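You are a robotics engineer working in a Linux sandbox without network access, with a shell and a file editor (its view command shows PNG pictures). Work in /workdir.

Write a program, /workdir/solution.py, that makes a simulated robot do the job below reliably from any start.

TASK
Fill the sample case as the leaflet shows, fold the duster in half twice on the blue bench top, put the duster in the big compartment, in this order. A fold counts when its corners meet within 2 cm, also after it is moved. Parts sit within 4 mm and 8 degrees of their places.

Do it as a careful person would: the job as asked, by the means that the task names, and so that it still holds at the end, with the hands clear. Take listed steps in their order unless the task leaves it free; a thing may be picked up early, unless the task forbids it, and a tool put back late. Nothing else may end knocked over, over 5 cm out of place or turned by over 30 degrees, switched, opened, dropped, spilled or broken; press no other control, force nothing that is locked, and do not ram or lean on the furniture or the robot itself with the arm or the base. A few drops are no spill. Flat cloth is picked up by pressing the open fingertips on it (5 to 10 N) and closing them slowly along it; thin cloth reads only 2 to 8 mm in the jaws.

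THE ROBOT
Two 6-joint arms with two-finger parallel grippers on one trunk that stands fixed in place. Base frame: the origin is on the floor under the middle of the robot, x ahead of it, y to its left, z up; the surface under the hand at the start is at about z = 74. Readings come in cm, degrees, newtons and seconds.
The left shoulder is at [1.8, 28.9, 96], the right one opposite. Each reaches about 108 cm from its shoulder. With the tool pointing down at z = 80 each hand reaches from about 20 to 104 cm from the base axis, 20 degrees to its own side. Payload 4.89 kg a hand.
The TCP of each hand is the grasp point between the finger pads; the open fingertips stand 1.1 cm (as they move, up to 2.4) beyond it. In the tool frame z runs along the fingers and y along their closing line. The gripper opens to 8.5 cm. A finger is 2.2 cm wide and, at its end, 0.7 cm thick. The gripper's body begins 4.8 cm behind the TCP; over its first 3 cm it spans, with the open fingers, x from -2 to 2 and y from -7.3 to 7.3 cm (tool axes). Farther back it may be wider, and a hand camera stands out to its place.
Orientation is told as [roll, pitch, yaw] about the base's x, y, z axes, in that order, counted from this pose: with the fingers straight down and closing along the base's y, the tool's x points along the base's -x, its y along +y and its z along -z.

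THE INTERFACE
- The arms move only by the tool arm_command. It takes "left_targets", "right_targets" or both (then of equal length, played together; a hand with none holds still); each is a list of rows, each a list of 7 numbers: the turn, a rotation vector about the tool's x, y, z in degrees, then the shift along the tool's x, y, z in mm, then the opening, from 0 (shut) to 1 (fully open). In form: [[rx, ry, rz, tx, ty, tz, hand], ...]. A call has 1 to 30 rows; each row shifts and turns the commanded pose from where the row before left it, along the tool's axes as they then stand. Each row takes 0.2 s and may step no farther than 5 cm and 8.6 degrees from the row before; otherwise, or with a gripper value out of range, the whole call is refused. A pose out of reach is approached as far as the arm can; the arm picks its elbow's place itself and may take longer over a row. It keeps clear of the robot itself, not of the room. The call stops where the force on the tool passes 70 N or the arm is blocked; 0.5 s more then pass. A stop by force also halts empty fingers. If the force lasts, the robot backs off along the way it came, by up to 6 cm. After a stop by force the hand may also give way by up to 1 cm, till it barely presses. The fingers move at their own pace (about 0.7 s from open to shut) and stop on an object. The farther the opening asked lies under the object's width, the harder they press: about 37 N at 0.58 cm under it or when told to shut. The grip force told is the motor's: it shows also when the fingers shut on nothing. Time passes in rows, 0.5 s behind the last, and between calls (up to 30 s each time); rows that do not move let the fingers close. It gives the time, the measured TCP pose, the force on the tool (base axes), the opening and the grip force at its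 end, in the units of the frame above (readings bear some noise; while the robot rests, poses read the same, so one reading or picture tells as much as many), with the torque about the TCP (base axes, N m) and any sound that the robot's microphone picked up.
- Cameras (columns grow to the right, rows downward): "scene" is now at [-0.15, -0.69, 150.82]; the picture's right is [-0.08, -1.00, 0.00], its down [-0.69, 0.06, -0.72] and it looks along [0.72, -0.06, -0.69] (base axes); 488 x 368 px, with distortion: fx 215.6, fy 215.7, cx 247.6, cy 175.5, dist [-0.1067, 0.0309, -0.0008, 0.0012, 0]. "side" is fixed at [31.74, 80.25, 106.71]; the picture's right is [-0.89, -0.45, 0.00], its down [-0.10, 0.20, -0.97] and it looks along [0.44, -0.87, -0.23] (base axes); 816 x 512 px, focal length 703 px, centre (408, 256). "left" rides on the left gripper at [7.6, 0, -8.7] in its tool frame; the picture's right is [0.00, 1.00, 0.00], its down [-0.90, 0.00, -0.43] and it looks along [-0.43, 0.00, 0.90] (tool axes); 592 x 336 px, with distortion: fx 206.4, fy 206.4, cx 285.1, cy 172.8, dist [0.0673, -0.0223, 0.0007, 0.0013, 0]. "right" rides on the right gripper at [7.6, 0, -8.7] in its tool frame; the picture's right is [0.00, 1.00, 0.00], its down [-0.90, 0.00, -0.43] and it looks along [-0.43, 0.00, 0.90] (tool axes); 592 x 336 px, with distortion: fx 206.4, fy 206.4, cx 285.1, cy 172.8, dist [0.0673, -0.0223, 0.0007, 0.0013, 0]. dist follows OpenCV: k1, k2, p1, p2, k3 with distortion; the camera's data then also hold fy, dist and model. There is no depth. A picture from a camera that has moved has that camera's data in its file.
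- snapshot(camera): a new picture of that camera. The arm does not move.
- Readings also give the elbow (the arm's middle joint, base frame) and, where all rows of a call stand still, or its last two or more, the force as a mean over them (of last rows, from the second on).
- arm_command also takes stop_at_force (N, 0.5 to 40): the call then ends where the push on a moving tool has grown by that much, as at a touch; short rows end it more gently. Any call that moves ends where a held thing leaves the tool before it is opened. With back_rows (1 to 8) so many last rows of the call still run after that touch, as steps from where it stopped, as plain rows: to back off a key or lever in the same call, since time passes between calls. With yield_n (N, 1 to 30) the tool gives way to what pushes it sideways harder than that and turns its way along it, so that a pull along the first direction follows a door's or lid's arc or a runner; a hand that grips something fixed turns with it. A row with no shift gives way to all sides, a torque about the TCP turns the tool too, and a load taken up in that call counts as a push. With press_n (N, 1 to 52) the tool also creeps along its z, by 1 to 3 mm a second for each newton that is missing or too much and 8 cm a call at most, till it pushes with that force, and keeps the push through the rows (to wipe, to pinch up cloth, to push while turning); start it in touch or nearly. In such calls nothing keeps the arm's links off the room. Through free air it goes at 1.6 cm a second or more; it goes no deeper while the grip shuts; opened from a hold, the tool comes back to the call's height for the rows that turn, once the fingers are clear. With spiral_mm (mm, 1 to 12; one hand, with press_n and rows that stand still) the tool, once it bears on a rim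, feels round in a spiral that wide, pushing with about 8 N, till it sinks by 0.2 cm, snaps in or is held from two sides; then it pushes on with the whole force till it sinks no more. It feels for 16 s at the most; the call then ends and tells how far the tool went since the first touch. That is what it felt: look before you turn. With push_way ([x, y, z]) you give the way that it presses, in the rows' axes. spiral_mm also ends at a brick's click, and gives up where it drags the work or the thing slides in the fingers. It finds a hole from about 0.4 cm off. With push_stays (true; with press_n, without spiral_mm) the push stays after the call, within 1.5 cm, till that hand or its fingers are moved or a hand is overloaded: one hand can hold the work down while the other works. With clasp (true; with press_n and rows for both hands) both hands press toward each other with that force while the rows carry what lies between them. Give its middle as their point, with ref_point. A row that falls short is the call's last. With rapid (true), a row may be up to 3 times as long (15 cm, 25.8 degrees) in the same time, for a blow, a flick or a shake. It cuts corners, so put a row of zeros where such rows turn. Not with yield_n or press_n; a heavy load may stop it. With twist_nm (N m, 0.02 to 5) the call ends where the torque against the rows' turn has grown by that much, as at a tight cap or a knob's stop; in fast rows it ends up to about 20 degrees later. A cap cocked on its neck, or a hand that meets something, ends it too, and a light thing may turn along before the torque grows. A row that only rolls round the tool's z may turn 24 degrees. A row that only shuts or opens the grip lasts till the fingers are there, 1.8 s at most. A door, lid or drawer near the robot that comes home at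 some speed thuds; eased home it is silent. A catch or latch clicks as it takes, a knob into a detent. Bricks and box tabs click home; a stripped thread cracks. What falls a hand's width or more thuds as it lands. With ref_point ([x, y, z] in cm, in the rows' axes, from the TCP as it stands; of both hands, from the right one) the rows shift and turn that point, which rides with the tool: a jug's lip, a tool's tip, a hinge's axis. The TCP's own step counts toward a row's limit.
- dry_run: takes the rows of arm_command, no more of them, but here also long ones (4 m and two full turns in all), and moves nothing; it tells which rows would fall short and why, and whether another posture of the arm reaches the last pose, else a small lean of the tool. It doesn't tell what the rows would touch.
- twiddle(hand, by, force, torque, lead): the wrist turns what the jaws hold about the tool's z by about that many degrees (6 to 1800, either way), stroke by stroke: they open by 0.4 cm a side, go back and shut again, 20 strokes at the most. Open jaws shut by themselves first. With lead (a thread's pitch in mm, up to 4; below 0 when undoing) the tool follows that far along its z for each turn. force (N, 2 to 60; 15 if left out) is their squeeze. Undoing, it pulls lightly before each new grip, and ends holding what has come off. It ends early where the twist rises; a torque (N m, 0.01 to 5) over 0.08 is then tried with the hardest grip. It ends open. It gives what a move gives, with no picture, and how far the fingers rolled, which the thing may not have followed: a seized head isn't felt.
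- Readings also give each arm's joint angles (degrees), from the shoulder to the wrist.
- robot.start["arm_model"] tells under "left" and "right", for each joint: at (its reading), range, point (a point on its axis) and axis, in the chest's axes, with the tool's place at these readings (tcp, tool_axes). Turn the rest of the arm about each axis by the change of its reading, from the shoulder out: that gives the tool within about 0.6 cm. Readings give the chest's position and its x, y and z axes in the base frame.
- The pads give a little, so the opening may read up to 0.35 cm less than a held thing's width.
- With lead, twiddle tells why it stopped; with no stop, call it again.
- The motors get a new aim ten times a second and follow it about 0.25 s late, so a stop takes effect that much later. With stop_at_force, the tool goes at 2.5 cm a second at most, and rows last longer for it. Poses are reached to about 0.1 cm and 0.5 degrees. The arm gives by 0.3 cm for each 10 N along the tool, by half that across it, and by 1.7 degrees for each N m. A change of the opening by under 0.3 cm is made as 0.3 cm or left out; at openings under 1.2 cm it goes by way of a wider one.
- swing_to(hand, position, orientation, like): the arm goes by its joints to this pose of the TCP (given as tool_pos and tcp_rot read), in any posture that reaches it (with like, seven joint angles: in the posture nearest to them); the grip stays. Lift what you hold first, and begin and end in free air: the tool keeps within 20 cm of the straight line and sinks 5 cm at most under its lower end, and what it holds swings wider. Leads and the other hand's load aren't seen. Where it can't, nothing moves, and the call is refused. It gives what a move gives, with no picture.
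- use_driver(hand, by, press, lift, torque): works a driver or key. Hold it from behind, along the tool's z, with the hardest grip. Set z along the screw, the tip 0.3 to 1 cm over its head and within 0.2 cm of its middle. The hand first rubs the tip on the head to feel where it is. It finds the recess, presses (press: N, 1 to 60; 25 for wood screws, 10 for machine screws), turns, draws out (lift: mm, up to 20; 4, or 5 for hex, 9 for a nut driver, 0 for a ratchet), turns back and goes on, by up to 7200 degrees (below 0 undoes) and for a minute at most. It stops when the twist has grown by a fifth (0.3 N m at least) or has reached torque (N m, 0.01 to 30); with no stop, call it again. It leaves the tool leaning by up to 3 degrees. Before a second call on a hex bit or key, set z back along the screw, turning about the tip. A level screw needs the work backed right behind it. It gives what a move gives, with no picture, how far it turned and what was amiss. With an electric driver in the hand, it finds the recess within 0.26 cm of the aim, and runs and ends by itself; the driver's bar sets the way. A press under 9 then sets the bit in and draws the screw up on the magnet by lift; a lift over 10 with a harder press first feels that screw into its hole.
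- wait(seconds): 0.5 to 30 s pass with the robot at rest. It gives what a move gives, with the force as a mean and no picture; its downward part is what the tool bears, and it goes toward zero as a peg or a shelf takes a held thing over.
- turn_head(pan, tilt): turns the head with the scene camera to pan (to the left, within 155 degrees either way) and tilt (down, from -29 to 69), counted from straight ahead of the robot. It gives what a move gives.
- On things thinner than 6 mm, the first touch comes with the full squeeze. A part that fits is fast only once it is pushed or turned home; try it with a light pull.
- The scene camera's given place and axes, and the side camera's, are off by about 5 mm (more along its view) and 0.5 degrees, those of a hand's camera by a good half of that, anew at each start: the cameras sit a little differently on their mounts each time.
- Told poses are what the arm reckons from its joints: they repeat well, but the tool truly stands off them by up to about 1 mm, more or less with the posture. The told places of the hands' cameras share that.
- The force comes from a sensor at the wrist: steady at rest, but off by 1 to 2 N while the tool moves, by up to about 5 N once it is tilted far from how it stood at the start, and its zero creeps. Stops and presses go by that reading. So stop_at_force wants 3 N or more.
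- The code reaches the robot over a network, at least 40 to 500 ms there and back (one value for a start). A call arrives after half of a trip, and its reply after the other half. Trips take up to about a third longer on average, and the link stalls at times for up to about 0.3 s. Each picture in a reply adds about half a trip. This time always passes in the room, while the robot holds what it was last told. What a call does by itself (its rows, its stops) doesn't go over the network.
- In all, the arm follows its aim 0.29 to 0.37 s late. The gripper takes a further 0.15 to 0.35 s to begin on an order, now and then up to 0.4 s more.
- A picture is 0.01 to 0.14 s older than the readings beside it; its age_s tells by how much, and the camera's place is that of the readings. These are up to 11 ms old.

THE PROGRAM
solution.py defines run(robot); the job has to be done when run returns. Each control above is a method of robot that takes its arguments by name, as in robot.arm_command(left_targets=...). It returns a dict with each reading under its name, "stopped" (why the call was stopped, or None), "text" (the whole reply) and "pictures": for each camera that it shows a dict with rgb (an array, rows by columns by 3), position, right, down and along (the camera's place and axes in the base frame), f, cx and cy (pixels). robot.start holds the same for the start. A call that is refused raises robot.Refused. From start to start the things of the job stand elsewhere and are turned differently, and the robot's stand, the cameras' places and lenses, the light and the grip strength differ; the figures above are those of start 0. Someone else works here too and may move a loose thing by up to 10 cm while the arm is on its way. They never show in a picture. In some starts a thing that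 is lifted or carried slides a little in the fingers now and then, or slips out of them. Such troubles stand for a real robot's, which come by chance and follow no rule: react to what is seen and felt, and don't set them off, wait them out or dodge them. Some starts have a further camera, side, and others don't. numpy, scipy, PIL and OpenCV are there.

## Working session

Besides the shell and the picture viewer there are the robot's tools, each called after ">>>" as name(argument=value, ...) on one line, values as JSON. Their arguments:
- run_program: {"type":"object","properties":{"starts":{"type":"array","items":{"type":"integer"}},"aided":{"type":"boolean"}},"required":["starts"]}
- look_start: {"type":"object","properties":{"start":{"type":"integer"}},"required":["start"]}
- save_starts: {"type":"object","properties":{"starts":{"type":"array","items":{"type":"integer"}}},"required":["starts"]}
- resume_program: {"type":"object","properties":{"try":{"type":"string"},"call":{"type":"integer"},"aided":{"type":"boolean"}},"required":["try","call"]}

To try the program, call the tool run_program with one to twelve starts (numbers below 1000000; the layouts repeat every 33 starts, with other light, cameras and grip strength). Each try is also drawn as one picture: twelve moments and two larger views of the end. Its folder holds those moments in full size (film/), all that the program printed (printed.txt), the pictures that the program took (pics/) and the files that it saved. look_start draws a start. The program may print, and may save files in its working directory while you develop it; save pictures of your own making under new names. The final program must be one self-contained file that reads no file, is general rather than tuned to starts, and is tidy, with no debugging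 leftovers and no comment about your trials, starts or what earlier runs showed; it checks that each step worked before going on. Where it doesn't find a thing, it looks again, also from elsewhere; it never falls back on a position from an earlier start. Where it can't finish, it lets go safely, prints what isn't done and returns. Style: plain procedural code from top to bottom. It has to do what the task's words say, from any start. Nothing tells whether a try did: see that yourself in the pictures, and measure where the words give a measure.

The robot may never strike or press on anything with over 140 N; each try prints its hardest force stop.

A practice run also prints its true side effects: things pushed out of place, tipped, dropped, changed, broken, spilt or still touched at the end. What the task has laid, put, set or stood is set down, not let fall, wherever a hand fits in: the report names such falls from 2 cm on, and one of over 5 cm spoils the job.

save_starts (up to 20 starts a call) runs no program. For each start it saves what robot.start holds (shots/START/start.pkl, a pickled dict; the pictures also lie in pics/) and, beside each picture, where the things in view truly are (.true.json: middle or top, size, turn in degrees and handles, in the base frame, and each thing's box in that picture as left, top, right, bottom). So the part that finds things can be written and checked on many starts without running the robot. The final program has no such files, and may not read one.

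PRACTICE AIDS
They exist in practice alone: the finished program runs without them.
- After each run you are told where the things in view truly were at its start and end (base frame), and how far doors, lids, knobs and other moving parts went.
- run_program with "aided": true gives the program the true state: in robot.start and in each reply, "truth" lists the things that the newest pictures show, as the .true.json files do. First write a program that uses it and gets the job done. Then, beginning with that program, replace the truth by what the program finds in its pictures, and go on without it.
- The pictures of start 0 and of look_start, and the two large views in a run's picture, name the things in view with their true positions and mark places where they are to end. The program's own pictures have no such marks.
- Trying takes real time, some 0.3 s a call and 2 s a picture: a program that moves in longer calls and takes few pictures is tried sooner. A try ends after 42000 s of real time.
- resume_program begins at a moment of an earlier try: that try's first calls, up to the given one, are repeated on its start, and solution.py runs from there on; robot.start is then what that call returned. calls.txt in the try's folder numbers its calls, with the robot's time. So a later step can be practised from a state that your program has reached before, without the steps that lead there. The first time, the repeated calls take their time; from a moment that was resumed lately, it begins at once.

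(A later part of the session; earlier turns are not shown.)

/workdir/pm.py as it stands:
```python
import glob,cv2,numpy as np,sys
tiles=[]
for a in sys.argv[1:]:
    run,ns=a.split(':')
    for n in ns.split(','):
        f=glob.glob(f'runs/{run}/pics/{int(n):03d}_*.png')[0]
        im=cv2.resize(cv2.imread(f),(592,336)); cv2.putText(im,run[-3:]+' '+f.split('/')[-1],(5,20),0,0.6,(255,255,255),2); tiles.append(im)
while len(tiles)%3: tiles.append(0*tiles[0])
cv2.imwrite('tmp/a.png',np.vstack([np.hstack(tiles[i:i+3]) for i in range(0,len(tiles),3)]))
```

```bash
cd /workdir && sed -n 1150,1697p solution.py
```

```text
    return corners


def squareness(corner):
    """How much a corner of the outline looks like one of the duster's own corners lying flat, up to 1."""
    return min(min(corner['runs']) / 6, 1) - max(abs(corner['angle'] - 90) - 8, 0) / 45


def tail_of(outline, direction=180):
    """The corner that sticks out farthest along this bearing, or None."""
    corners = [] if outline is None else cloth_corners(outline)
    return max(corners, key=lambda corner: corner['tip'] @ heading(direction) + 2 * squareness(corner), default=None)


def nearest_corner(outline, xy, radius):
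    corners = [] if outline is None else [c for c in cloth_corners(outline) if np.linalg.norm(c['tip'] - xy) < radius]
    return max(corners, key=lambda corner: squareness(corner) - np.linalg.norm(corner['tip'] - xy) / 5, default=None)


def edge_between(left, right):
    """The edge between two points: the frame in its middle, with x pointing into the cloth, and its length."""
    return np.array([*(left + right) / 2, wrap(bearing(left - right) - 90)]), np.linalg.norm(left - right)


def faces_robot(outline):
    """Whether a whole side of the duster lies straight and faces the robot."""
    corners = [corner for corner in cloth_corners(outline) if squareness(corner) > 0.2]
    for left in corners:
        for right in corners:
            frame, length = edge_between(left['tip'], right['tip'])
            between = np.roll(outline, -left['index'], 0)[:(right['index'] - left['index']) % len(outline) + 1]
            if -2.6 < length - DUSTER < 2 and abs(frame[2]) < 38 and abs(within(frame, between)[:, 0]).max() < 2.5:
                return True
    return False


def boxed(outline):
    """The outline's bounding rectangle: its frame, with x along its length, its sides, and the share that is cloth."""
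    middle, sides, angle = cv2.minAreaRect(np.float32(outline))
    frame = np.array([*middle, angle + 90 * (sides[1] > sides[0])])
    return frame, np.sort(sides)[::-1], cv2.contourArea(np.float32(outline)) / np.prod(sides)


def near_edge(outline, folds):
    """The edge by which the duster is to be taken when it is folded this many times."""
    if not folds:
        return edge_between(*(outline[np.argmax(outline @ heading(diagonal))] for diagonal in (135, -135)))
    frame, sides, _ = boxed(outline)
    if folds == 2 and abs(wrap(frame[2], 180)) > 45:
        frame, sides = frame + (0, 0, 90), sides[::-1]
    frame[2] = wrap(frame[2], 180)
    return np.array([*placed(frame, (-sides[0] / 2, 0)), frame[2]]), sides[1]


# ---------------------------------------------------------------- holding the duster
# The duster is worked beside the case. It is taken by its faces where it overhangs the bench's front edge.
# A swing is the angle by which the fingers point down, a slant that by which they point toward the other hand.
# A grip is the fingertips' x and y in a frame that rides with the cloth, the slant, and the camera's side (1 is outward).

def lane(hand, out):
    """The y that lies this far out from the case on this hand's side."""
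    return SIDE[hand] * ((placed(state['case'], rectangle(CASE))[:, 1] * SIDE[hand]).max() + out)


def behind_edge(back, y):
    return np.array([state['front'] + back, y, 0.0])


def view_from(hand, xy, distance, pitch=0):
    """A picture by the hand's camera of this place on the bench, or of the nearest place that the hand gets a view of."""
    park(OTHER[hand])
    for target in np.linspace(xy[:2], (65, 30 * SIDE[hand]), 8):
        views = [viewing(hand, raised(target, BENCH), 0, distance, -SIDE[hand] * aside, pitch) for aside in (0, 8, 16, 24)]
        q = min((q for q in views if q is not None), key=lambda q: max(q[4], 5), default=None)
        if q is not None:
            travel(hand, q, opening=JAWS)
            break
    picture = look(hand)
    return picture


def measure_bench():
    """Picks the side of the case that both hands reach better, finds the bench's front edge, and trues the head's camera."""
    outer = 'left' if lane('left', 0) < -lane('right', 4) else 'right'
    y = lane(outer, 15)
    state.update(outer=outer, front=bench_front(view_from(outer, (62, y), 36), y))
    floor = {outer: floor_map(view_from(outer, behind_edge(5, y), 37, ASLANT))}
    park(outer)
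    picture = look('scene')
    case, _, share = fit_case([picture], state['case'], empty_pockets(), 0.01)
    shift = [state['front'] - bench_front(picture, y, state['front'], 2.5), (state['case'][1] - case[1]) * (share > 0.4), 0]
    state['error']['scene'][:3] += [np.dot(picture[k], shift) for k in ('right', 'down', 'along')]
    state['floor'] = {**floor, 'scene': floor_map(look('scene'))}


def overhang_at(y):
    """How far the duster seems to overhang the bench here, as the head's camera sees it."""
    yellow, origin = yellow_map(look('scene'))
    columns = abs(origin[1] + CELL * np.arange(yellow.shape[1]) - y) < 20
    rows = (yellow - state['floor']['scene'] > 30)[:, columns].sum(1) > 4
    return state['front'] - origin[0] - CELL * rows.argmax() if rows.any() else None


def fingertips(hand):
    q = where(hand)
    return q[:3] + finger_length(gap(hand)) * axes(q)[:, 2]


def holds(hands):
    return all(0.04 < gap(hand) < 2.0 for hand in hands)


def clamp(hand, tip, swing, slant, camera, turn=0.0, openings=(0.0,)):
    """The pose for holding cloth by its faces with the lower fingertip here, as near these angles as the arm reaches."""
    level = axes(pose((0, 0), 0, -90 * SIDE[hand] * camera, (90, 0)))
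    changes = [(change, more) for change in range(-36, 25, 3) for more in range(0, 46, 5) if swing + change > 25]
    for change, more in sorted(changes, key=lambda option: abs(option[0]) + 3 * option[1]) + [(0, 0)]:
        swung = Rotation.from_euler('zyz', [-SIDE[hand] * (slant + more), swing + change, turn], degrees=True).as_matrix()
        poses = [pose_of(tip + swung @ (-finger_length(opening), 0, opening / 2), swung @ level) for opening in openings]
        if all(reachable(hand, q, 80.0) for q in poses):
            break
    return poses[0]


def gather(sides, first, last, **options):
    """Takes the jaws slowly from one opening to the other, while the finger on the given side of each tool's y stays."""
    openings = [first, *np.linspace(first, last, 9), last]
    lagging = np.array([first, first, *openings[:-1]])
    steps = list(zip(-5 * np.diff(lagging), -10 * np.diff(finger_length(lagging)), np.array(openings) / JAWS))
    state['opening'].update({hand: last for hand in sides})
    call('arm_command', **{hand + '_targets': [[0, 0, 0, 0, float(side * y), float(z), float(opening)] for y, z, opening in steps]
                           for hand, side in sides.items()}, **options)


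def pressing(hand, newtons):
    """The push to ask of a hand that now hovers, for it to press down this hard despite its sensor's drift."""
    return newtons + float(np.clip(state['now'][hand + '_wrist_force'][2], -2, 3))


def lower_fingers(hands):
    return {hand: -np.sign(axes(where(hand))[2, 1]) for hand in hands}


def pinch(outline):
    """Presses the open fingers down at the cloth's rim, if it can some way along from a corner, and shuts them along it.

    Keeps away from the places where it has just come up empty. Returns the hand that holds the cloth, or None.
    """
    corners, missed = cloth_corners(outline), state['missed']
    sides = [(corner['index'] + way * int(9 / STRIDE)) % len(outline) for corner in corners
             for way, run in zip((1, -1), corner['runs']) if squareness(corner) > 0.7 and run > 12]
    rims = {*sides, *cv2.convexHull(np.float32(outline), returnPoints=False).ravel(), *range(0, len(outline), 15)}
    on_bench = (outline[:, 0] > state['front'] + 3) & (abs(within(state['case'], outline)) > CASE + 3).any(1)
    in_case = (abs(within(state['case'], outline) - PLACE['duster']) < COMPARTMENT - 1.0).all(1)
    merit = {k: min([5.0] + [np.linalg.norm(outline[k] - corner['tip']) for corner in corners]) + (k in sides) + np.random.rand()
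             - 2 * sum(np.linalg.norm(outline[k] - place) < 6 for place in missed) for k in rims if on_bench[k] or in_case[k]}
    for hand, k in [(hand, k) for hand in (state['side'], OTHER[state['side']]) for k in sorted(merit, key=merit.get, reverse=True)]:
        inward = across(unit(outline[(k + 8) % len(outline)] - outline[k - 8]))
        if cv2.pointPolygonTest(np.float32(outline), tuple(np.float32(outline[k] - 3 * inward)), True) > -2.5:
            continue
        for pitch in (0, 10, -10, 20, -20):
            q = tips_at(outline[k] + inward * BITE / 2, FOAM if in_case[k] else BENCH, wrap(bearing(inward) - 90, 180), BITE, pitch)
            if workable(hand, q) and workable(hand, shifted(q, *(inward * BITE / 2))):
                park(OTHER[hand])
                travel(hand, shifted(q, dz=9), opening=BITE)
                push = pressing(hand, 9 if len(missed) % 2 else 7)
                go(hand, shifted(q, dz=0.45))
                gather({hand: np.sign(axes(q)[:2, 1] @ inward)}, BITE, 0.0, press_n=push, push_way=[float(-v) for v in axes(q)[2]])
                go(hand, shifted(where(hand), dz=5), step=3.0)
                if 0.13 < gap(hand) < 2.0:
                    missed.clear()
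                    return hand
                missed.append(outline[k])
                release([hand])
                return None
    return None


def slide(hand, start, goal):
    """Presses the open fingertips lightly on the cloth and slides it from one frame to the other."""
    q = tips_at(start, BENCH + 0.4, wrap(start[2]), 8.0)
    change = np.array([*(goal - start)[:2], 0, wrap(goal[2] - start[2]), 0, 0])
    travel(hand, shifted(q, dz=5), opening=8.0)
    push = pressing(hand, 4)
    go(hand, q)
    shares = np.linspace(0, 1, int(max(np.linalg.norm(change[:2]) / 1.2, abs(change[3]) / 5)) + 2)
    go(hand, *[q] * 6, *(q + share * change for share in shares), press_n=push)
    go(hand, shifted(where(hand), dz=5))


def take_edge(grasps):
    """Scoops up what overhangs the bench and shuts the jaws on it. A hand's grasp is its y, overhang, slant and camera's side."""
    paths = {}
    for hand, (y, overhang, slant, camera) in grasps.items():
        path = [clamp(hand, np.array([state['front'] + x, y, BENCH + z]), 30, slant, camera, 0, (6.5, 6.5 * (z < 0)))
                for x, z in ((-overhang - 2.2, 0.5 - overhang), (-0.5, -min(overhang + 0.3, 4)), (-0.25, 0.2))]
        path = [shifted(q, -1.1 * abs(axes(q)[0, 0])) for q in path]
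        paths[hand] = [shifted(path[0], dz=9), *path]
    for part, step in ((slice(2), 4.8), (slice(2, 4), 1.5)):
        if (move({hand: path[part] for hand, path in paths.items()}, 6.5, step)
                or any(np.linalg.norm(where(hand)[:3] - path[part][-1][:3]) > 0.8 for hand, path in paths.items())):
            return False
    gather(lower_fingers(grasps), 6.5, 0.0)
    return holds(grasps)


def held_pose(hand, grip, frame, height, swing):
    return clamp(hand, raised(placed(frame, grip[:2]), BENCH + height), swing, *grip[2:], frame[2])


def bring(grips, *steps, step=3.5, **options):
    """Takes the held cloth through these steps, each a frame, a height and a swing. Returns whether it is still held."""
    stopped = move({hand: [held_pose(hand, grip, *given) for given in steps] for hand, grip in grips.items()}, step=step, **options)
    return not stopped and holds(grips)


def hang(grips, y, length):
    """Lifts the held cloth till it hangs free in front of the bench."""
    tips = np.mean([fingertips(hand) for hand in grips], 0)
    move({hand: [shifted(where(hand), dz=3)] for hand in grips})
    return bring(grips, (behind_edge((tips[0] - state['front']) / 2, (tips[1] + y) / 2), length * 0.8, 80),
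                 (behind_edge(-6, y), length + 2, 90), step=4.5)


def drape(grips, y, length, way, wanted=3.4, least=-np.inf):
    """Draws the hanging cloth back over the bench's edge, at first this way, till it seems to overhang as far as wanted.

    Gives up if that would take less than the least way.
    """
    def comfortable(hand, back):
        q = held_pose(hand, grips[hand], behind_edge(back, y), 5, 90)
        return reachable(hand, q) and axes(q)[0, 2] < 0.6 and axes(q)[2, 2] < -0.55 and q[0] < 92

    most = next((back for back in range(34, 10, -1) if all(comfortable(hand, back) for hand in grips)), 10)
    steps = [(behind_edge(-7, y), 14, 90)]
    for _ in range(10):
        if not bring(grips, *steps, (behind_edge(min(way, most), y), 6 + max(way - most, 0) / 0.7, 90), step=3.5):
            return False
        overhang = overhang_at(y)
        if overhang is None:
            return False
        excess = overhang - wanted
        if abs(excess) < 0.9:
            return True
        if excess > 0:
            steps, way = [], way + max(0.75 * excess, 1.0, 1.35 * excess - 2.2)
        elif way > 3 and way + excess > least and hang(grips, y, length):
            steps, way = [(behind_edge(-7, y), 14, 90)], max(way + excess - 1.5, 3)
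        else:
            break
    return False


def release(hands):
    """Lowers the hands near to the bench and lets the cloth go."""
    if max(fingertips(hand)[2] for hand in hands) > BENCH + 4.5:
        move({hand: [shifted(where(hand), dz=BENCH + 3.5 - fingertips(hand)[2])] for hand in hands}, step=3.0)
    jaws(hands, 4.5)
    move({hand: [drawn_back(where(hand), 8)] for hand in hands})


def put_down():
    """Lays whatever the hands hold on the bench beside the case, and clears the hands."""
    hands = [hand for hand in HANDS if state['opening'][hand] == 0 and holds([hand])]
    for hand in HANDS:
        if hand not in hands:
            if where(hand)[2] < 82 and where(hand)[0] < state['front'] + 2:
                go(hand, shifted(where(hand), dx=-6), opening=4.5)
            park(hand)
            state['opening'][hand] = JAWS
    if hands:
        y = np.mean([fingertips(hand)[1] for hand in hands])
        half = np.ptp([fingertips(hand)[1] for hand in hands]) / 2
        grips = {hand: (0, SIDE[hand] * half, 20, -np.sign(SIDE[hand] * where(hand)[3])) for hand in hands}
        y = lane('left' if y > state['case'][1] else 'right', 19 if half else 14)
        bring(grips, (behind_edge(2, y), 28 if half else 38, 90), (behind_edge(14, y), 24, 90), (behind_edge(17, y), 6, 90))
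        release(hands)
        for hand in hands:
            park(hand)


# ---------------------------------------------------------------- spreading the duster

def find_duster(in_case=False):
    """The duster's outline, or None if it is not to be seen."""
    compartment = placed(state['case'], PLACE['duster'])
    views = [(hand, behind_edge(back, lane(hand, out)), 42) for back, out in ((14, 16), (30, 0), (8, 35))
             for hand in (state['side'], OTHER[state['side']])]
    for view in [(hand_for(compartment[1] + 8), compartment, 34)] * in_case + views:
        outline = cloth_outline(view_from(*view))
        if outline is not None:
            state['side'] = 'left' if outline[:, 1].mean() > state['case'][1] else 'right'
            return outline
    return None


def take_tail(hand):
    """Takes the corner that overhangs the bench farthest. Returns how deep it lies in the jaws, or None."""
    tail = tail_of(cloth_outline(look('scene'), state['floor']['scene']))
    if tail is None:
        return None
    depth, inward = state['front'] - tail['tip'][0] - 0.5, np.clip(wrap(tail['inward']), -30, 30)
    grasp = (tail['tip'][1] + 0.7 * depth * np.tan(np.radians(inward)), depth + 0.5, 10 if hand == state['outer'] else 28, 1)
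    return depth if depth > 1.5 and take_edge({hand: grasp}) else None


def spread(outline):
    """Gets hold of two neighbouring corners, each the lowest point of the hanging duster, and lays it out by them."""
    first = pinch(outline)
    if first is None:
        return False
    outer = state['side'] = state['outer']
    camera = -np.sign(SIDE[first] * where(first)[3])
    for _ in range(4):
        second, y = OTHER[first], lane(outer, 14)
        park(second)
        grips = {first: (0, 0, 0 if first == outer else 30, camera)}
        depths = [take_tail(second) if hang({first: (0, 0, 0, camera)}, y, 38) and drape(grips, y, 38, 12) else None]
        if None in depths:
            return False

        half, y = np.clip(np.linalg.norm(fingertips(first) - fingertips(second)) / 2, 7, 14.5), lane(outer, 19)
        grips = {first: (0, SIDE[first] * half, 25, camera), second: (0, SIDE[second] * half, 40, 1)}
        if not hang(grips, y, 29):
            return False
        unfurled = drape(grips, y, 29, 12, least=7.0)
        if not holds(HANDS):
            return False
        release([first])
        if unfurled:
            break
        # It hangs short, so it is still rolled up: hang it anew by the corner that is held already.
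        first, camera = second, 1
    else:
        return False
    depths.append(take_tail(first))
    if None in depths:
        return False

    half = DUSTER / 2 - sum(depths) / np.sqrt(8) - 1.0
    grips = {hand: (0, SIDE[hand] * half, 40, 1) for hand in HANDS}
    if not (hang(grips, y, 29) and drape(grips, y, 29, 23, 0.2)) or fingertips(outer)[0] < state['front'] + 12:
        return False
    release(HANDS)
    return True


# ---------------------------------------------------------------- folding and stowing the duster

def offer_edge(folds, y):
    """Slides the cloth till the edge by which it is to be taken overhangs the bench.

    Returns the y of that edge's two ends and how far it overhangs near them, or None.
    """
    hand = state['outer']
    for slides in range(7):
        outline = cloth_outline(view_from(hand, behind_edge(5, y), 37, ASLANT), state['floor'][hand])
        if outline is None:
            return None
        frame, length = near_edge(outline, folds)
        if abs(length - (DUSTER / 2 if folds else DUSTER)) > 5:
            return None
        seen = np.array([state['front'] - outline[abs(outline[:, 1] - aside) < 1.1, 0].min(initial=frame[0] + DUSTER)
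                         for aside in placed(frame, [(0, length / 2 - MARGIN), (0, MARGIN - length / 2)])[:, 1]])
        # Seen aslant from in front, what droops over the edge looks longer than it is.
        overhangs = np.minimum(seen, seen / 1.2)
        misses = abs(overhangs - OVERHANG)
        crossings = outline[abs(outline[:, 0] - state['front'] - 0.5) < 0.5, 1]
        if abs(frame[2]) < 10 and misses.max() < 0.6 + 0.08 * slides and len(crossings):
            return (crossings.max(), crossings.min()), overhangs
        if abs(frame[2]) > 15:
            point, goal = (DUSTER / (4 if folds == 2 else 2), 0), behind_edge(2, lane(hand, 19) if abs(frame[2]) > 40 else y)
        else:
            frame[0] = state['front'] - overhangs.mean()
            if overhangs.min() > 0 or not folds:
                frame[2] = bearing((length - 2 * MARGIN, overhangs[0] - overhangs[1]))
            aside = (length / 2 - 7.5) * np.sign(misses[0] - misses[1]) * (np.ptp(overhangs) > 0.7)
            point, goal = (2.6 + max(overhangs.max(), OVERHANG), aside), behind_edge(-OVERHANG, y)
        slide(hand, np.array([*placed(frame, point), frame[2]]), goal + (*point, 0))
    return None


def take_near_edge(folds, y):
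    """Takes the cloth by both ends of its near edge. Returns the grips and how deep the edge lies in each, or None."""
    offered = offer_edge(folds, y)
    if offered is None:
        return None
    ends, overhangs = offered
    if not take_edge({hand: (end - MARGIN * SIDE[hand], 1.2 * overhang, 20, 1) for hand, end, overhang in zip(HANDS, ends, overhangs)}):
        return None
    return {hand: (0, SIDE[hand] * ((ends[0] - ends[1]) / 2 - MARGIN), 20, 1) for hand in HANDS}, overhangs - 0.3


def along(frame, *steps):
    """Steps for the held cloth, each given as a distance along the frame's x, a height and a swing."""
    return [(np.array([*placed(frame, (x, 0)), frame[2]]), height, swing) for x, height, swing in steps]


def land(grips, insets, frame, slack, height):
    """Sets the held edge down along this frame's y, lets go at this height and draws the fingers out from under it."""
    grips = {hand: (inset, *grips[hand][1:]) for hand, inset in zip(HANDS, insets)}
    if not bring(grips, *along(frame, (slack + 2.4, height + 2.2, 60), (slack, height, 60)), step=1.2):
        return False
    gather(lower_fingers(HANDS), 0.0, 3.0)
    move({hand: [shifted(where(hand), *(-(insets.max() + 2.2) * heading(frame[2])), 3.1 - height)] for hand in HANDS}, step=0.8)
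    return True


def fold(folds):
    """Hangs the cloth by its near edge, lays the other half on the bench and brings the held edge over onto it."""
    y = lane(state['outer'], 12 if folds else 19)
    taken = take_near_edge(folds, y)
    if taken is None:
        return False
    grips, insets = taken
    half = grips['left'][1] + MARGIN
    for _ in range(2):
        if not (hang(grips, y, DUSTER - insets.mean())
                and bring(grips, *along(behind_edge(0, y), (-7, 17, 90), (24, 11, 90)), step=3.0)
                and bring(grips, *along(behind_edge(0, y), (19, 11, 88), (14, 10.5, 80), (11.5, 9.5, 72)), step=2.0)):
            return False
        below = [nearest_corner(cloth_outline(look(hand)), placed(behind_edge(3, y), (0, SIDE[hand] * half)), 6) for hand in HANDS]
        if all(corner is not None and abs(corner['angle'] - 90) < 25 and corner['notch'] < 0.5 for corner in below):
            frame, length = edge_between(*(corner['tip'] for corner in below))
            if abs(length - 2 * half) < 2.5:
                return land(grips, insets, frame, 0.1 if folds else 0.4, 2.3)
    return False


def stow():
    """Takes the folded duster by its loose edges and lays it in the big compartment, the far side first."""
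    find_case()
    y = lane(state['outer'], 12)
    taken = take_near_edge(2, y)
    if taken is None:
        return False
    grips, insets = taken
    depth, turn = DUSTER / 2 - 0.3, wrap(state['case'][2], 90)
    reach = depth - insets.mean()
    near = np.array([*(placed(state['case'], PLACE['duster']) - heading(turn) * depth / 2), turn])
    return (bring(grips, *along(behind_edge(0, y), (1, 8, 45), (5, reach + 6, 70)), *along(near, (reach, reach + 6, 70)))
            and bring(grips, *along(near, (reach + 0.5, reach + 1, 70), (depth - reach / 2, reach / 2 + 0.5, 62)), step=1.5)
            and land(grips, insets, near, 0.2, 1.45))


# ---------------------------------------------------------------- the job

def shaped(outline, folds, slack):
    """Whether the outline is that of the duster lying flat, or neatly folded this many times."""
    _, sides, share = boxed(outline)
    if not folds:
        return share * np.prod(sides) > 540 and faces_robot(outline)
    return abs(sides - (DUSTER / folds, DUSTER / 2)).max() < 0.9 + slack and share > 0.9 - slack / 10


def stowed(outline, slack):
    """Whether the outline is that of the folded duster, lying in the big compartment."""
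    inside = abs(within(state['case'], outline) - PLACE['duster']) < COMPARTMENT + 0.5
    # Lying higher than the bench, it looks a little larger.
    return inside.all() and abs(boxed(outline)[1] / 1.04 - DUSTER / 2).max() < 1.1 + slack


def clear_hands():
    """Lays down whatever the hands hold, and parks them."""
    if 'front' in state:
        put_down()
    for hand in HANDS:
        if state['opening'][hand] == 0 and gap(hand) > 0.5:
            go(hand, at_height(where(hand), BENCH), step=0.5, stop_at_force=3.5)
            let_go(hand, gap(hand) + 1.6)
        park(hand)


def attempt(step, *arguments):
    """Runs a step. If a move is refused or a picture cannot be read, the hands are cleared and the step has failed."""
    try:
        return step(*arguments)
    except (state['robot'].Refused, ValueError, IndexError, cv2.error) as trouble:
        print(f'{step.__name__} was broken off: {trouble}')
        clear_hands()
        return False


def fill_case():
    """Puts the parts in, in the leaflet's order."""
    for _ in range(3):
        for name in empty_pockets():
            state['vain'] = []
            for _ in range(10):
                part = find_part(name) if state['now']['time_s'] < PATIENCE else None
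                if part is None:
                    break
                if attempt(put_in, name, part):
                    state['seated'].add(name)
                    break
        check_parts()
        if not empty_pockets():
            return


def fold_and_stow():
    """Spreads the duster, folds it twice and stows it, beginning anew where it looks wrong."""
    done = tries = 0
    slack = 0.0
    while True:
        clear_hands()
        outline = find_duster(done == 3)
        if outline is None:
            state['stage'] = 0
            return
        right = tries < 2 and (stowed(outline, slack) if done == 3 else shaped(outline, done, slack))
        state['stage'] = done if right else 0
        if state['stage'] == 3 or (not right and state['now']['time_s'] > PATIENCE):
            return
        if not right:
            slack += 0.15 * (done > 0)
            done = tries = 0
            attempt(spread, outline)
        elif attempt(fold, done) if done < 2 else attempt(stow):
            done, tries = done + 1, 0
        else:
            tries += 1


def do_job():
    if not find_case():
        print('The sample case was not found.')
        return
    for hand in HANDS:
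        calibrate(hand)
    fill_case()
    measure_bench()
    fold_and_stow()
    check_parts()


def run(robot):
    state.clear()
    state.update(robot=robot, stage=0, now=dict(robot.start), case=None, parts={}, seated=set(), hindered=set(),
                 fallen={}, vain=[], side='left', missed=[], opening={hand: JAWS for hand in HANDS},
                 error={camera: np.zeros(6) for camera in (*HANDS, 'scene')},
                 gain={camera: np.ones(3, np.float32) for camera in (*HANDS, 'scene')})
    attempt(do_job)
    clear_hands()
    undone = [f'the {name} is not in its pocket' for name in empty_pockets()]
    undone += ['the duster is not folded twice'] * (state['stage'] < 2)
    undone += ['the duster is not in its compartment'] * (state['stage'] < 3)
    print('Not done: ' + '; '.join(undone) + '.' if undone else 'Done.')
```

```bash
cd /workdir && ls runs/030_start327/pics | grep png | tail -50 | tr '\n' ' '; echo; sed -n 280,460p runs/030_start327/calls.txt | cut -c1-140
```

```text
181_right.png 190_right.png 199_right.png 203_left.png 212_left.png 221_left.png 225_right.png 234_right.png 237_right.png 245_right.png 255_right.png 257_right.png 266_right.png 276_right.png 278_right.png 281_left.png 283_left.png 285_scene.png 286_scene.png 288_left.png 297_scene.png 299_scene.png 301_scene.png 303_scene.png 305_scene.png 307_scene.png 308_scene.png 315_scene.png 317_scene.png 321_scene.png 328_scene.png 330_scene.png 337_left.png 339_left.png 346_left.png 352_left.png 361_left.png 362_right.png 371_left.png 373_left.png 379_left.png 385_left.png 394_left.png 395_right.png 405_left.png 408_right.png 411_left.png 417_left.png 430_right.png 433_right.png 
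280 439.8 s arm_command
281 442.1 s arm_command
282 443.2 s arm_command
283 443.3 s snapshot
284 446.3 s arm_command
285 448.5 s arm_command
286 451.9 s arm_command
287 452.9 s arm_command
288 455.9 s arm_command
289 459.6 s arm_command
290 459.7 s snapshot
291 461.0 s arm_command
292 461.1 s snapshot
293 462.2 s arm_command
294 466.3 s arm_command
295 467.5 s arm_command
296 471.1 s arm_command
297 475.7 s arm_command
298 478.1 s arm_command
299 478.2 s snapshot
300 480.4 s arm_command
301 480.5 s snapshot
302 482.7 s arm_command
303 483.9 s arm_command
304 487.4 s arm_command
305 488.6 s arm_command
306 490.6 s arm_command
307 490.8 s snapshot
308 492.9 s arm_command
309 494.1 s arm_command
310 496.7 s arm_command
311 497.9 s arm_command
312 499.9 s arm_command
313 500.0 s snapshot
314 505.1 s arm_command
315 507.2 s arm_command
316 510.6 s arm_command
317 511.6 s arm_command
318 514.4 s arm_command
319 518.4 s arm_command
320 520.8 s arm_command
321 520.9 s snapshot
322 521.2 s snapshot
323 524.2 s arm_command
324 527.3 s arm_command
325 529.3 s arm_command
326 531.2 s arm_command
327 535.4 s arm_command
328 540.6 s arm_command
329 543.7 s arm_command
330 543.8 s snapshot
331 546.9 s arm_command
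332 547.1 s snapshot
333 550.4 s arm_command
334 551.6 s arm_command
335 557.5 s arm_command
336 558.6 s arm_command
337 561.0 s arm_command
338 561.1 s snapshot
339 563.5 s arm_command
340 564.7 s arm_command
341 568.5 s arm_command
342 569.8 s arm_command
343 571.8 s arm_command
344 571.8 s snapshot
345 576.8 s arm_command
346 578.8 s arm_command
347 582.2 s arm_command
348 583.2 s arm_command
349 586.2 s arm_command
350 590.2 s arm_command
351 592.6 s arm_command
352 592.7 s snapshot
353 593.0 s snapshot
354 596.2 s arm_command
355 600.2 s arm_command
356 602.4 s arm_command
357 604.2 s arm_command
358 608.4 s arm_command
359 609.6 s arm_command
360 614.8 s arm_command
361 617.2 s arm_command
362 617.3 s snapshot
363 620.0 s arm_command
364 623.7 s arm_command
365 623.8 s snapshot
366 628.0 s arm_command
367 629.9 s arm_command
368 630.1 s snapshot
369 632.2 s arm_command
370 633.4 s arm_command
371 636.6 s arm_command
372 637.9 s arm_command
373 640.0 s arm_command
374 640.1 s snapshot
375 645.2 s arm_command
376 647.4 s arm_command
377 650.8 s arm_command
378 655.2 s arm_command
379 658.0 s arm_command
380 660.4 s arm_command
381 663.4 s arm_command
382 665.6 s arm_command
383 670.1 s arm_command
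384 674.3 s arm_command
385 678.4 s arm_command
386 678.5 s snapshot
387 680.8 s arm_command
388 680.9 s snapshot
389 684.7 s arm_command
```

```bash
cd /workdir && python3 pm.py 030_start327:337,352,361,362,371,373,385,394,395,405,408,411,417,430,433
```

```text
(no output)
```

View /workdir/tmp/a.png

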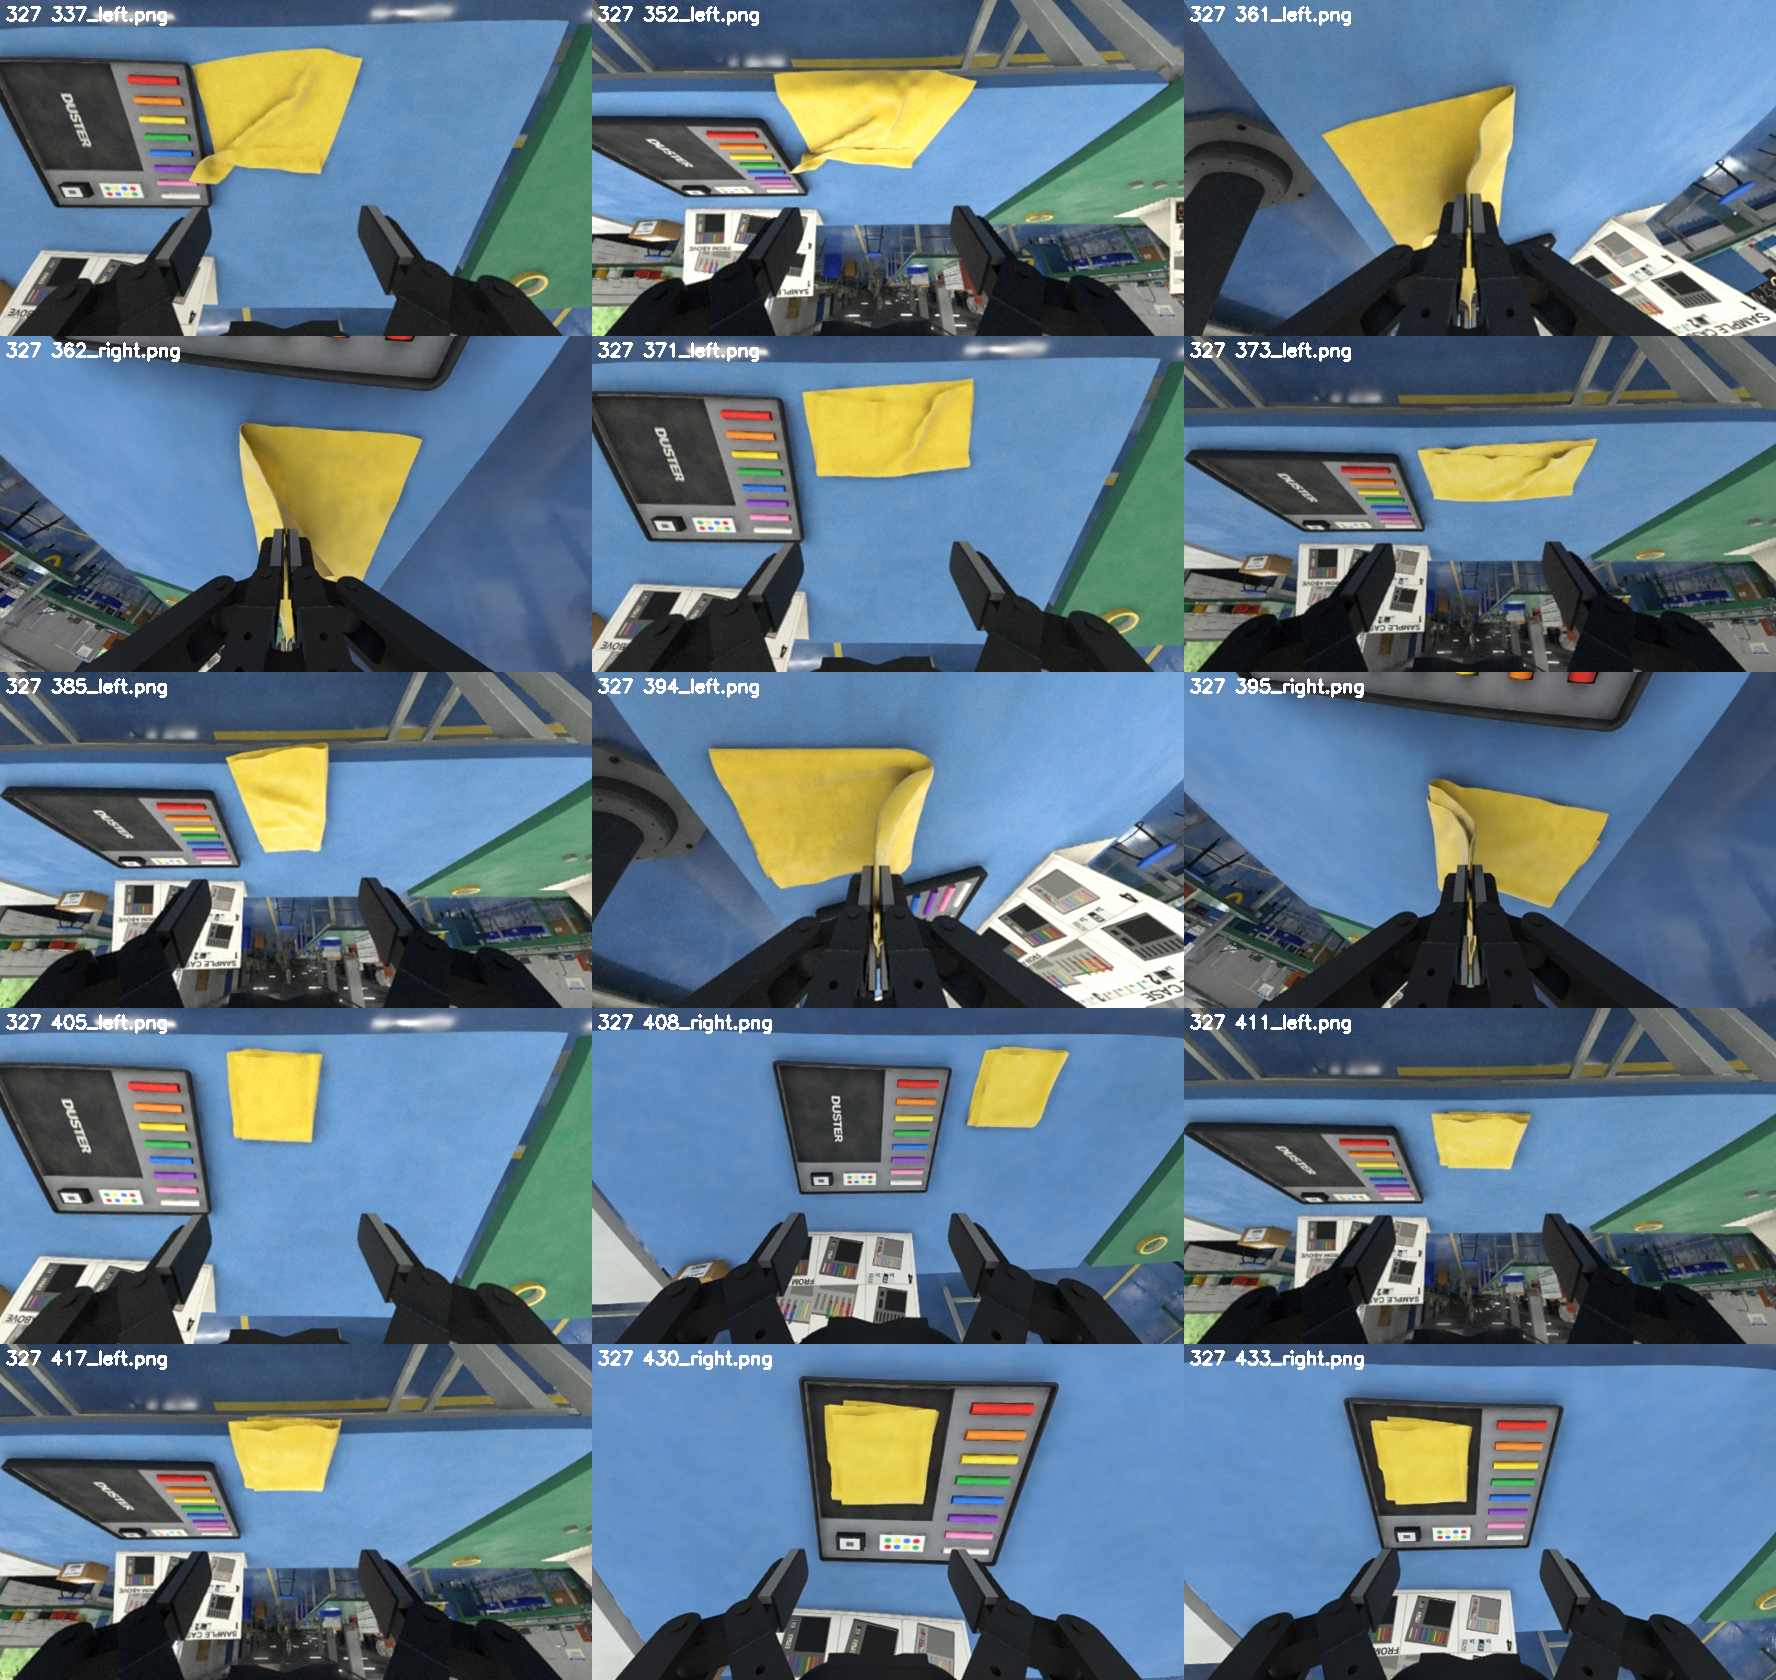

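```bash
cd /workdir && ls runs | awk -F_ '{print $1}' | uniq -c | tr '\n' ';'; echo; ls tmp | tr '\n' ' '; echo; ls dev; cat final.py; cat d.sh; cat chk.py; cat runs/030_start327/pics/430_right.json; nproc
```

```text
      1 003;      4 004;      6 005;      4 006;      8 007;     12 008;      8 009;     12 010;     12 011;      1 012;     12 013;      1 014;      1 015;      1 016;     12 017;     12 018;     12 019;     12 020;     12 021;     12 022;     12 023;     12 024;     12 025;      6 026;      1 027;      1 028;      1 029;     12 030;
__pycache__ a.png a.py b.png final.py final_a.py final_b.py final_c.py inhand.pkl judge.py k.py near.pkl oh.py patch.py 
base0.py
cl0.py
cloth.py
cloth_v1.py
cloth_v10.py
cloth_v2.py
cloth_v3.py
cloth_v4.py
cloth_v5.py
cloth_v6.py
cloth_v7.py
cloth_v8.py
cloth_v9.py
clsee.py
clsee_v1.py
clsee_v10.py
clsee_v7.py
clsee_v8.py
clsee_v9.py
const.py
const_v10.py
const_v7.py
const_v8.py
const_v9.py
core.py
core_v1.py
core_v10.py
core_v9.py
dbg.py
dbg_v7.py
e1.py
e2.py
e3.py
e4.py
e5.py
e6.py
fake.py
lay.py
m1.py
m2.py
m3.py
main.py
main_v10.py
main_v6.py
main_v7.py
main_v8.py
main_v9.py
off.py
p1.py
parts.py
parts_v10.py
parts_v5.py
parts_v6.py
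parts_v9.py
see.py
see_v10.py
see_v5.py
see_v9.py
t1.py
t10.py
t11.py
t12.py
t13.py
t14.py
t15.py
t16.py
t17.py
t18.py
t19.py
t2.py
t20.py
t21.py
t22.py
t23.py
t24.py
t25.py
t26.py
t27.py
t28.py
t29.py
t3.py
t30.py
t31.py
t32.py
t33.py
t34.py
t35.py
t36.py
t37.py
t38.py
t39.py
t4.py
t40.py
t41.py
t42.py
t43.py
t44.py
t45.py
t46.py
t47.py
t48.py
t49.py
t5.py
t6.py
t7.py
t8.py
t9.py
t_kin.py
wrap.py
wrap2.py
wrap3.py
wrap4.py
wrap5.py
wrap6.py
import re,sys
src=''.join(open(f'/workdir/dev/{n}.py').read() for n in 'const core see parts clsee cloth main'.split())
out=''.join(l for l in src.splitlines(True) if not re.match(r'\s*(log|rep|fit)\(|\s*if DEBUG',l))
open(sys.argv[1] if len(sys.argv)>1 else '/workdir/solution.py','w').write(out)
#!/bin/bash
cd /workdir; cat dev/const.py dev/core.py dev/see.py dev/parts.py dev/clsee.py dev/cloth.py dev/main.py dev/dbg.py dev/${1:-wrap}.py > solution.py; python3 -m py_compile solution.py && date
import ast,builtins,sys
src=open(sys.argv[1] if len(sys.argv)>1 else '/workdir/solution.py').read()
t=ast.parse(src)
defined=set(dir(builtins)); top=set()
for n in ast.walk(t):
    if isinstance(n,(ast.FunctionDef,ast.ClassDef)): defined.add(n.name)
    elif isinstance(n,ast.Name) and isinstance(n.ctx,ast.Store): defined.add(n.id)
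    elif isinstance(n,ast.arg): defined.add(n.arg)
    elif isinstance(n,ast.alias): defined.add((n.asname or n.name).split('.')[0])
    elif isinstance(n,ast.ExceptHandler) and n.name: defined.add(n.name)
used={n.id for n in ast.walk(t) if isinstance(n,ast.Name) and isinstance(n.ctx,ast.Load)}
print('undefined',used-defined)
for n in t.body:
    if isinstance(n,ast.FunctionDef):
        top.add(n.name)
        st={m.id for m in ast.walk(n) if isinstance(m,ast.Name) and isinstance(m.ctx,ast.Store)}|{m.arg for m in ast.walk(n) if isinstance(m,ast.arg)}
        ld={m.id for m in ast.walk(n) if isinstance(m,ast.Name) and isinstance(m.ctx,ast.Load)}
        if st-ld-{'_'}: print('unused in',n.name,st-ld-{'_'})
    elif isinstance(n,ast.Assign): top|={m.id for m in ast.walk(n) if isinstance(m,ast.Name) and isinstance(m.ctx,ast.Store)}
print('unused',top-used-{'run'}); print('longest line',max(map(len,src.splitlines())),'lines',len(src.splitlines()))
{"position": [66.7, -4.26, 107.43], "right": [-0.0021, 1.0, 0.0031], "down": [0.9029, 0.0006, 0.4299], "along": [0.4299, 0.0037, -0.9029], "f": 206.4, "cx": 285.1, "cy": 172.8, "fy": 206.4, "dist": [0.0673, -0.0223, 0.0007, 0.0013, 0], "model": "radial", "age_s": 0.024}2
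```

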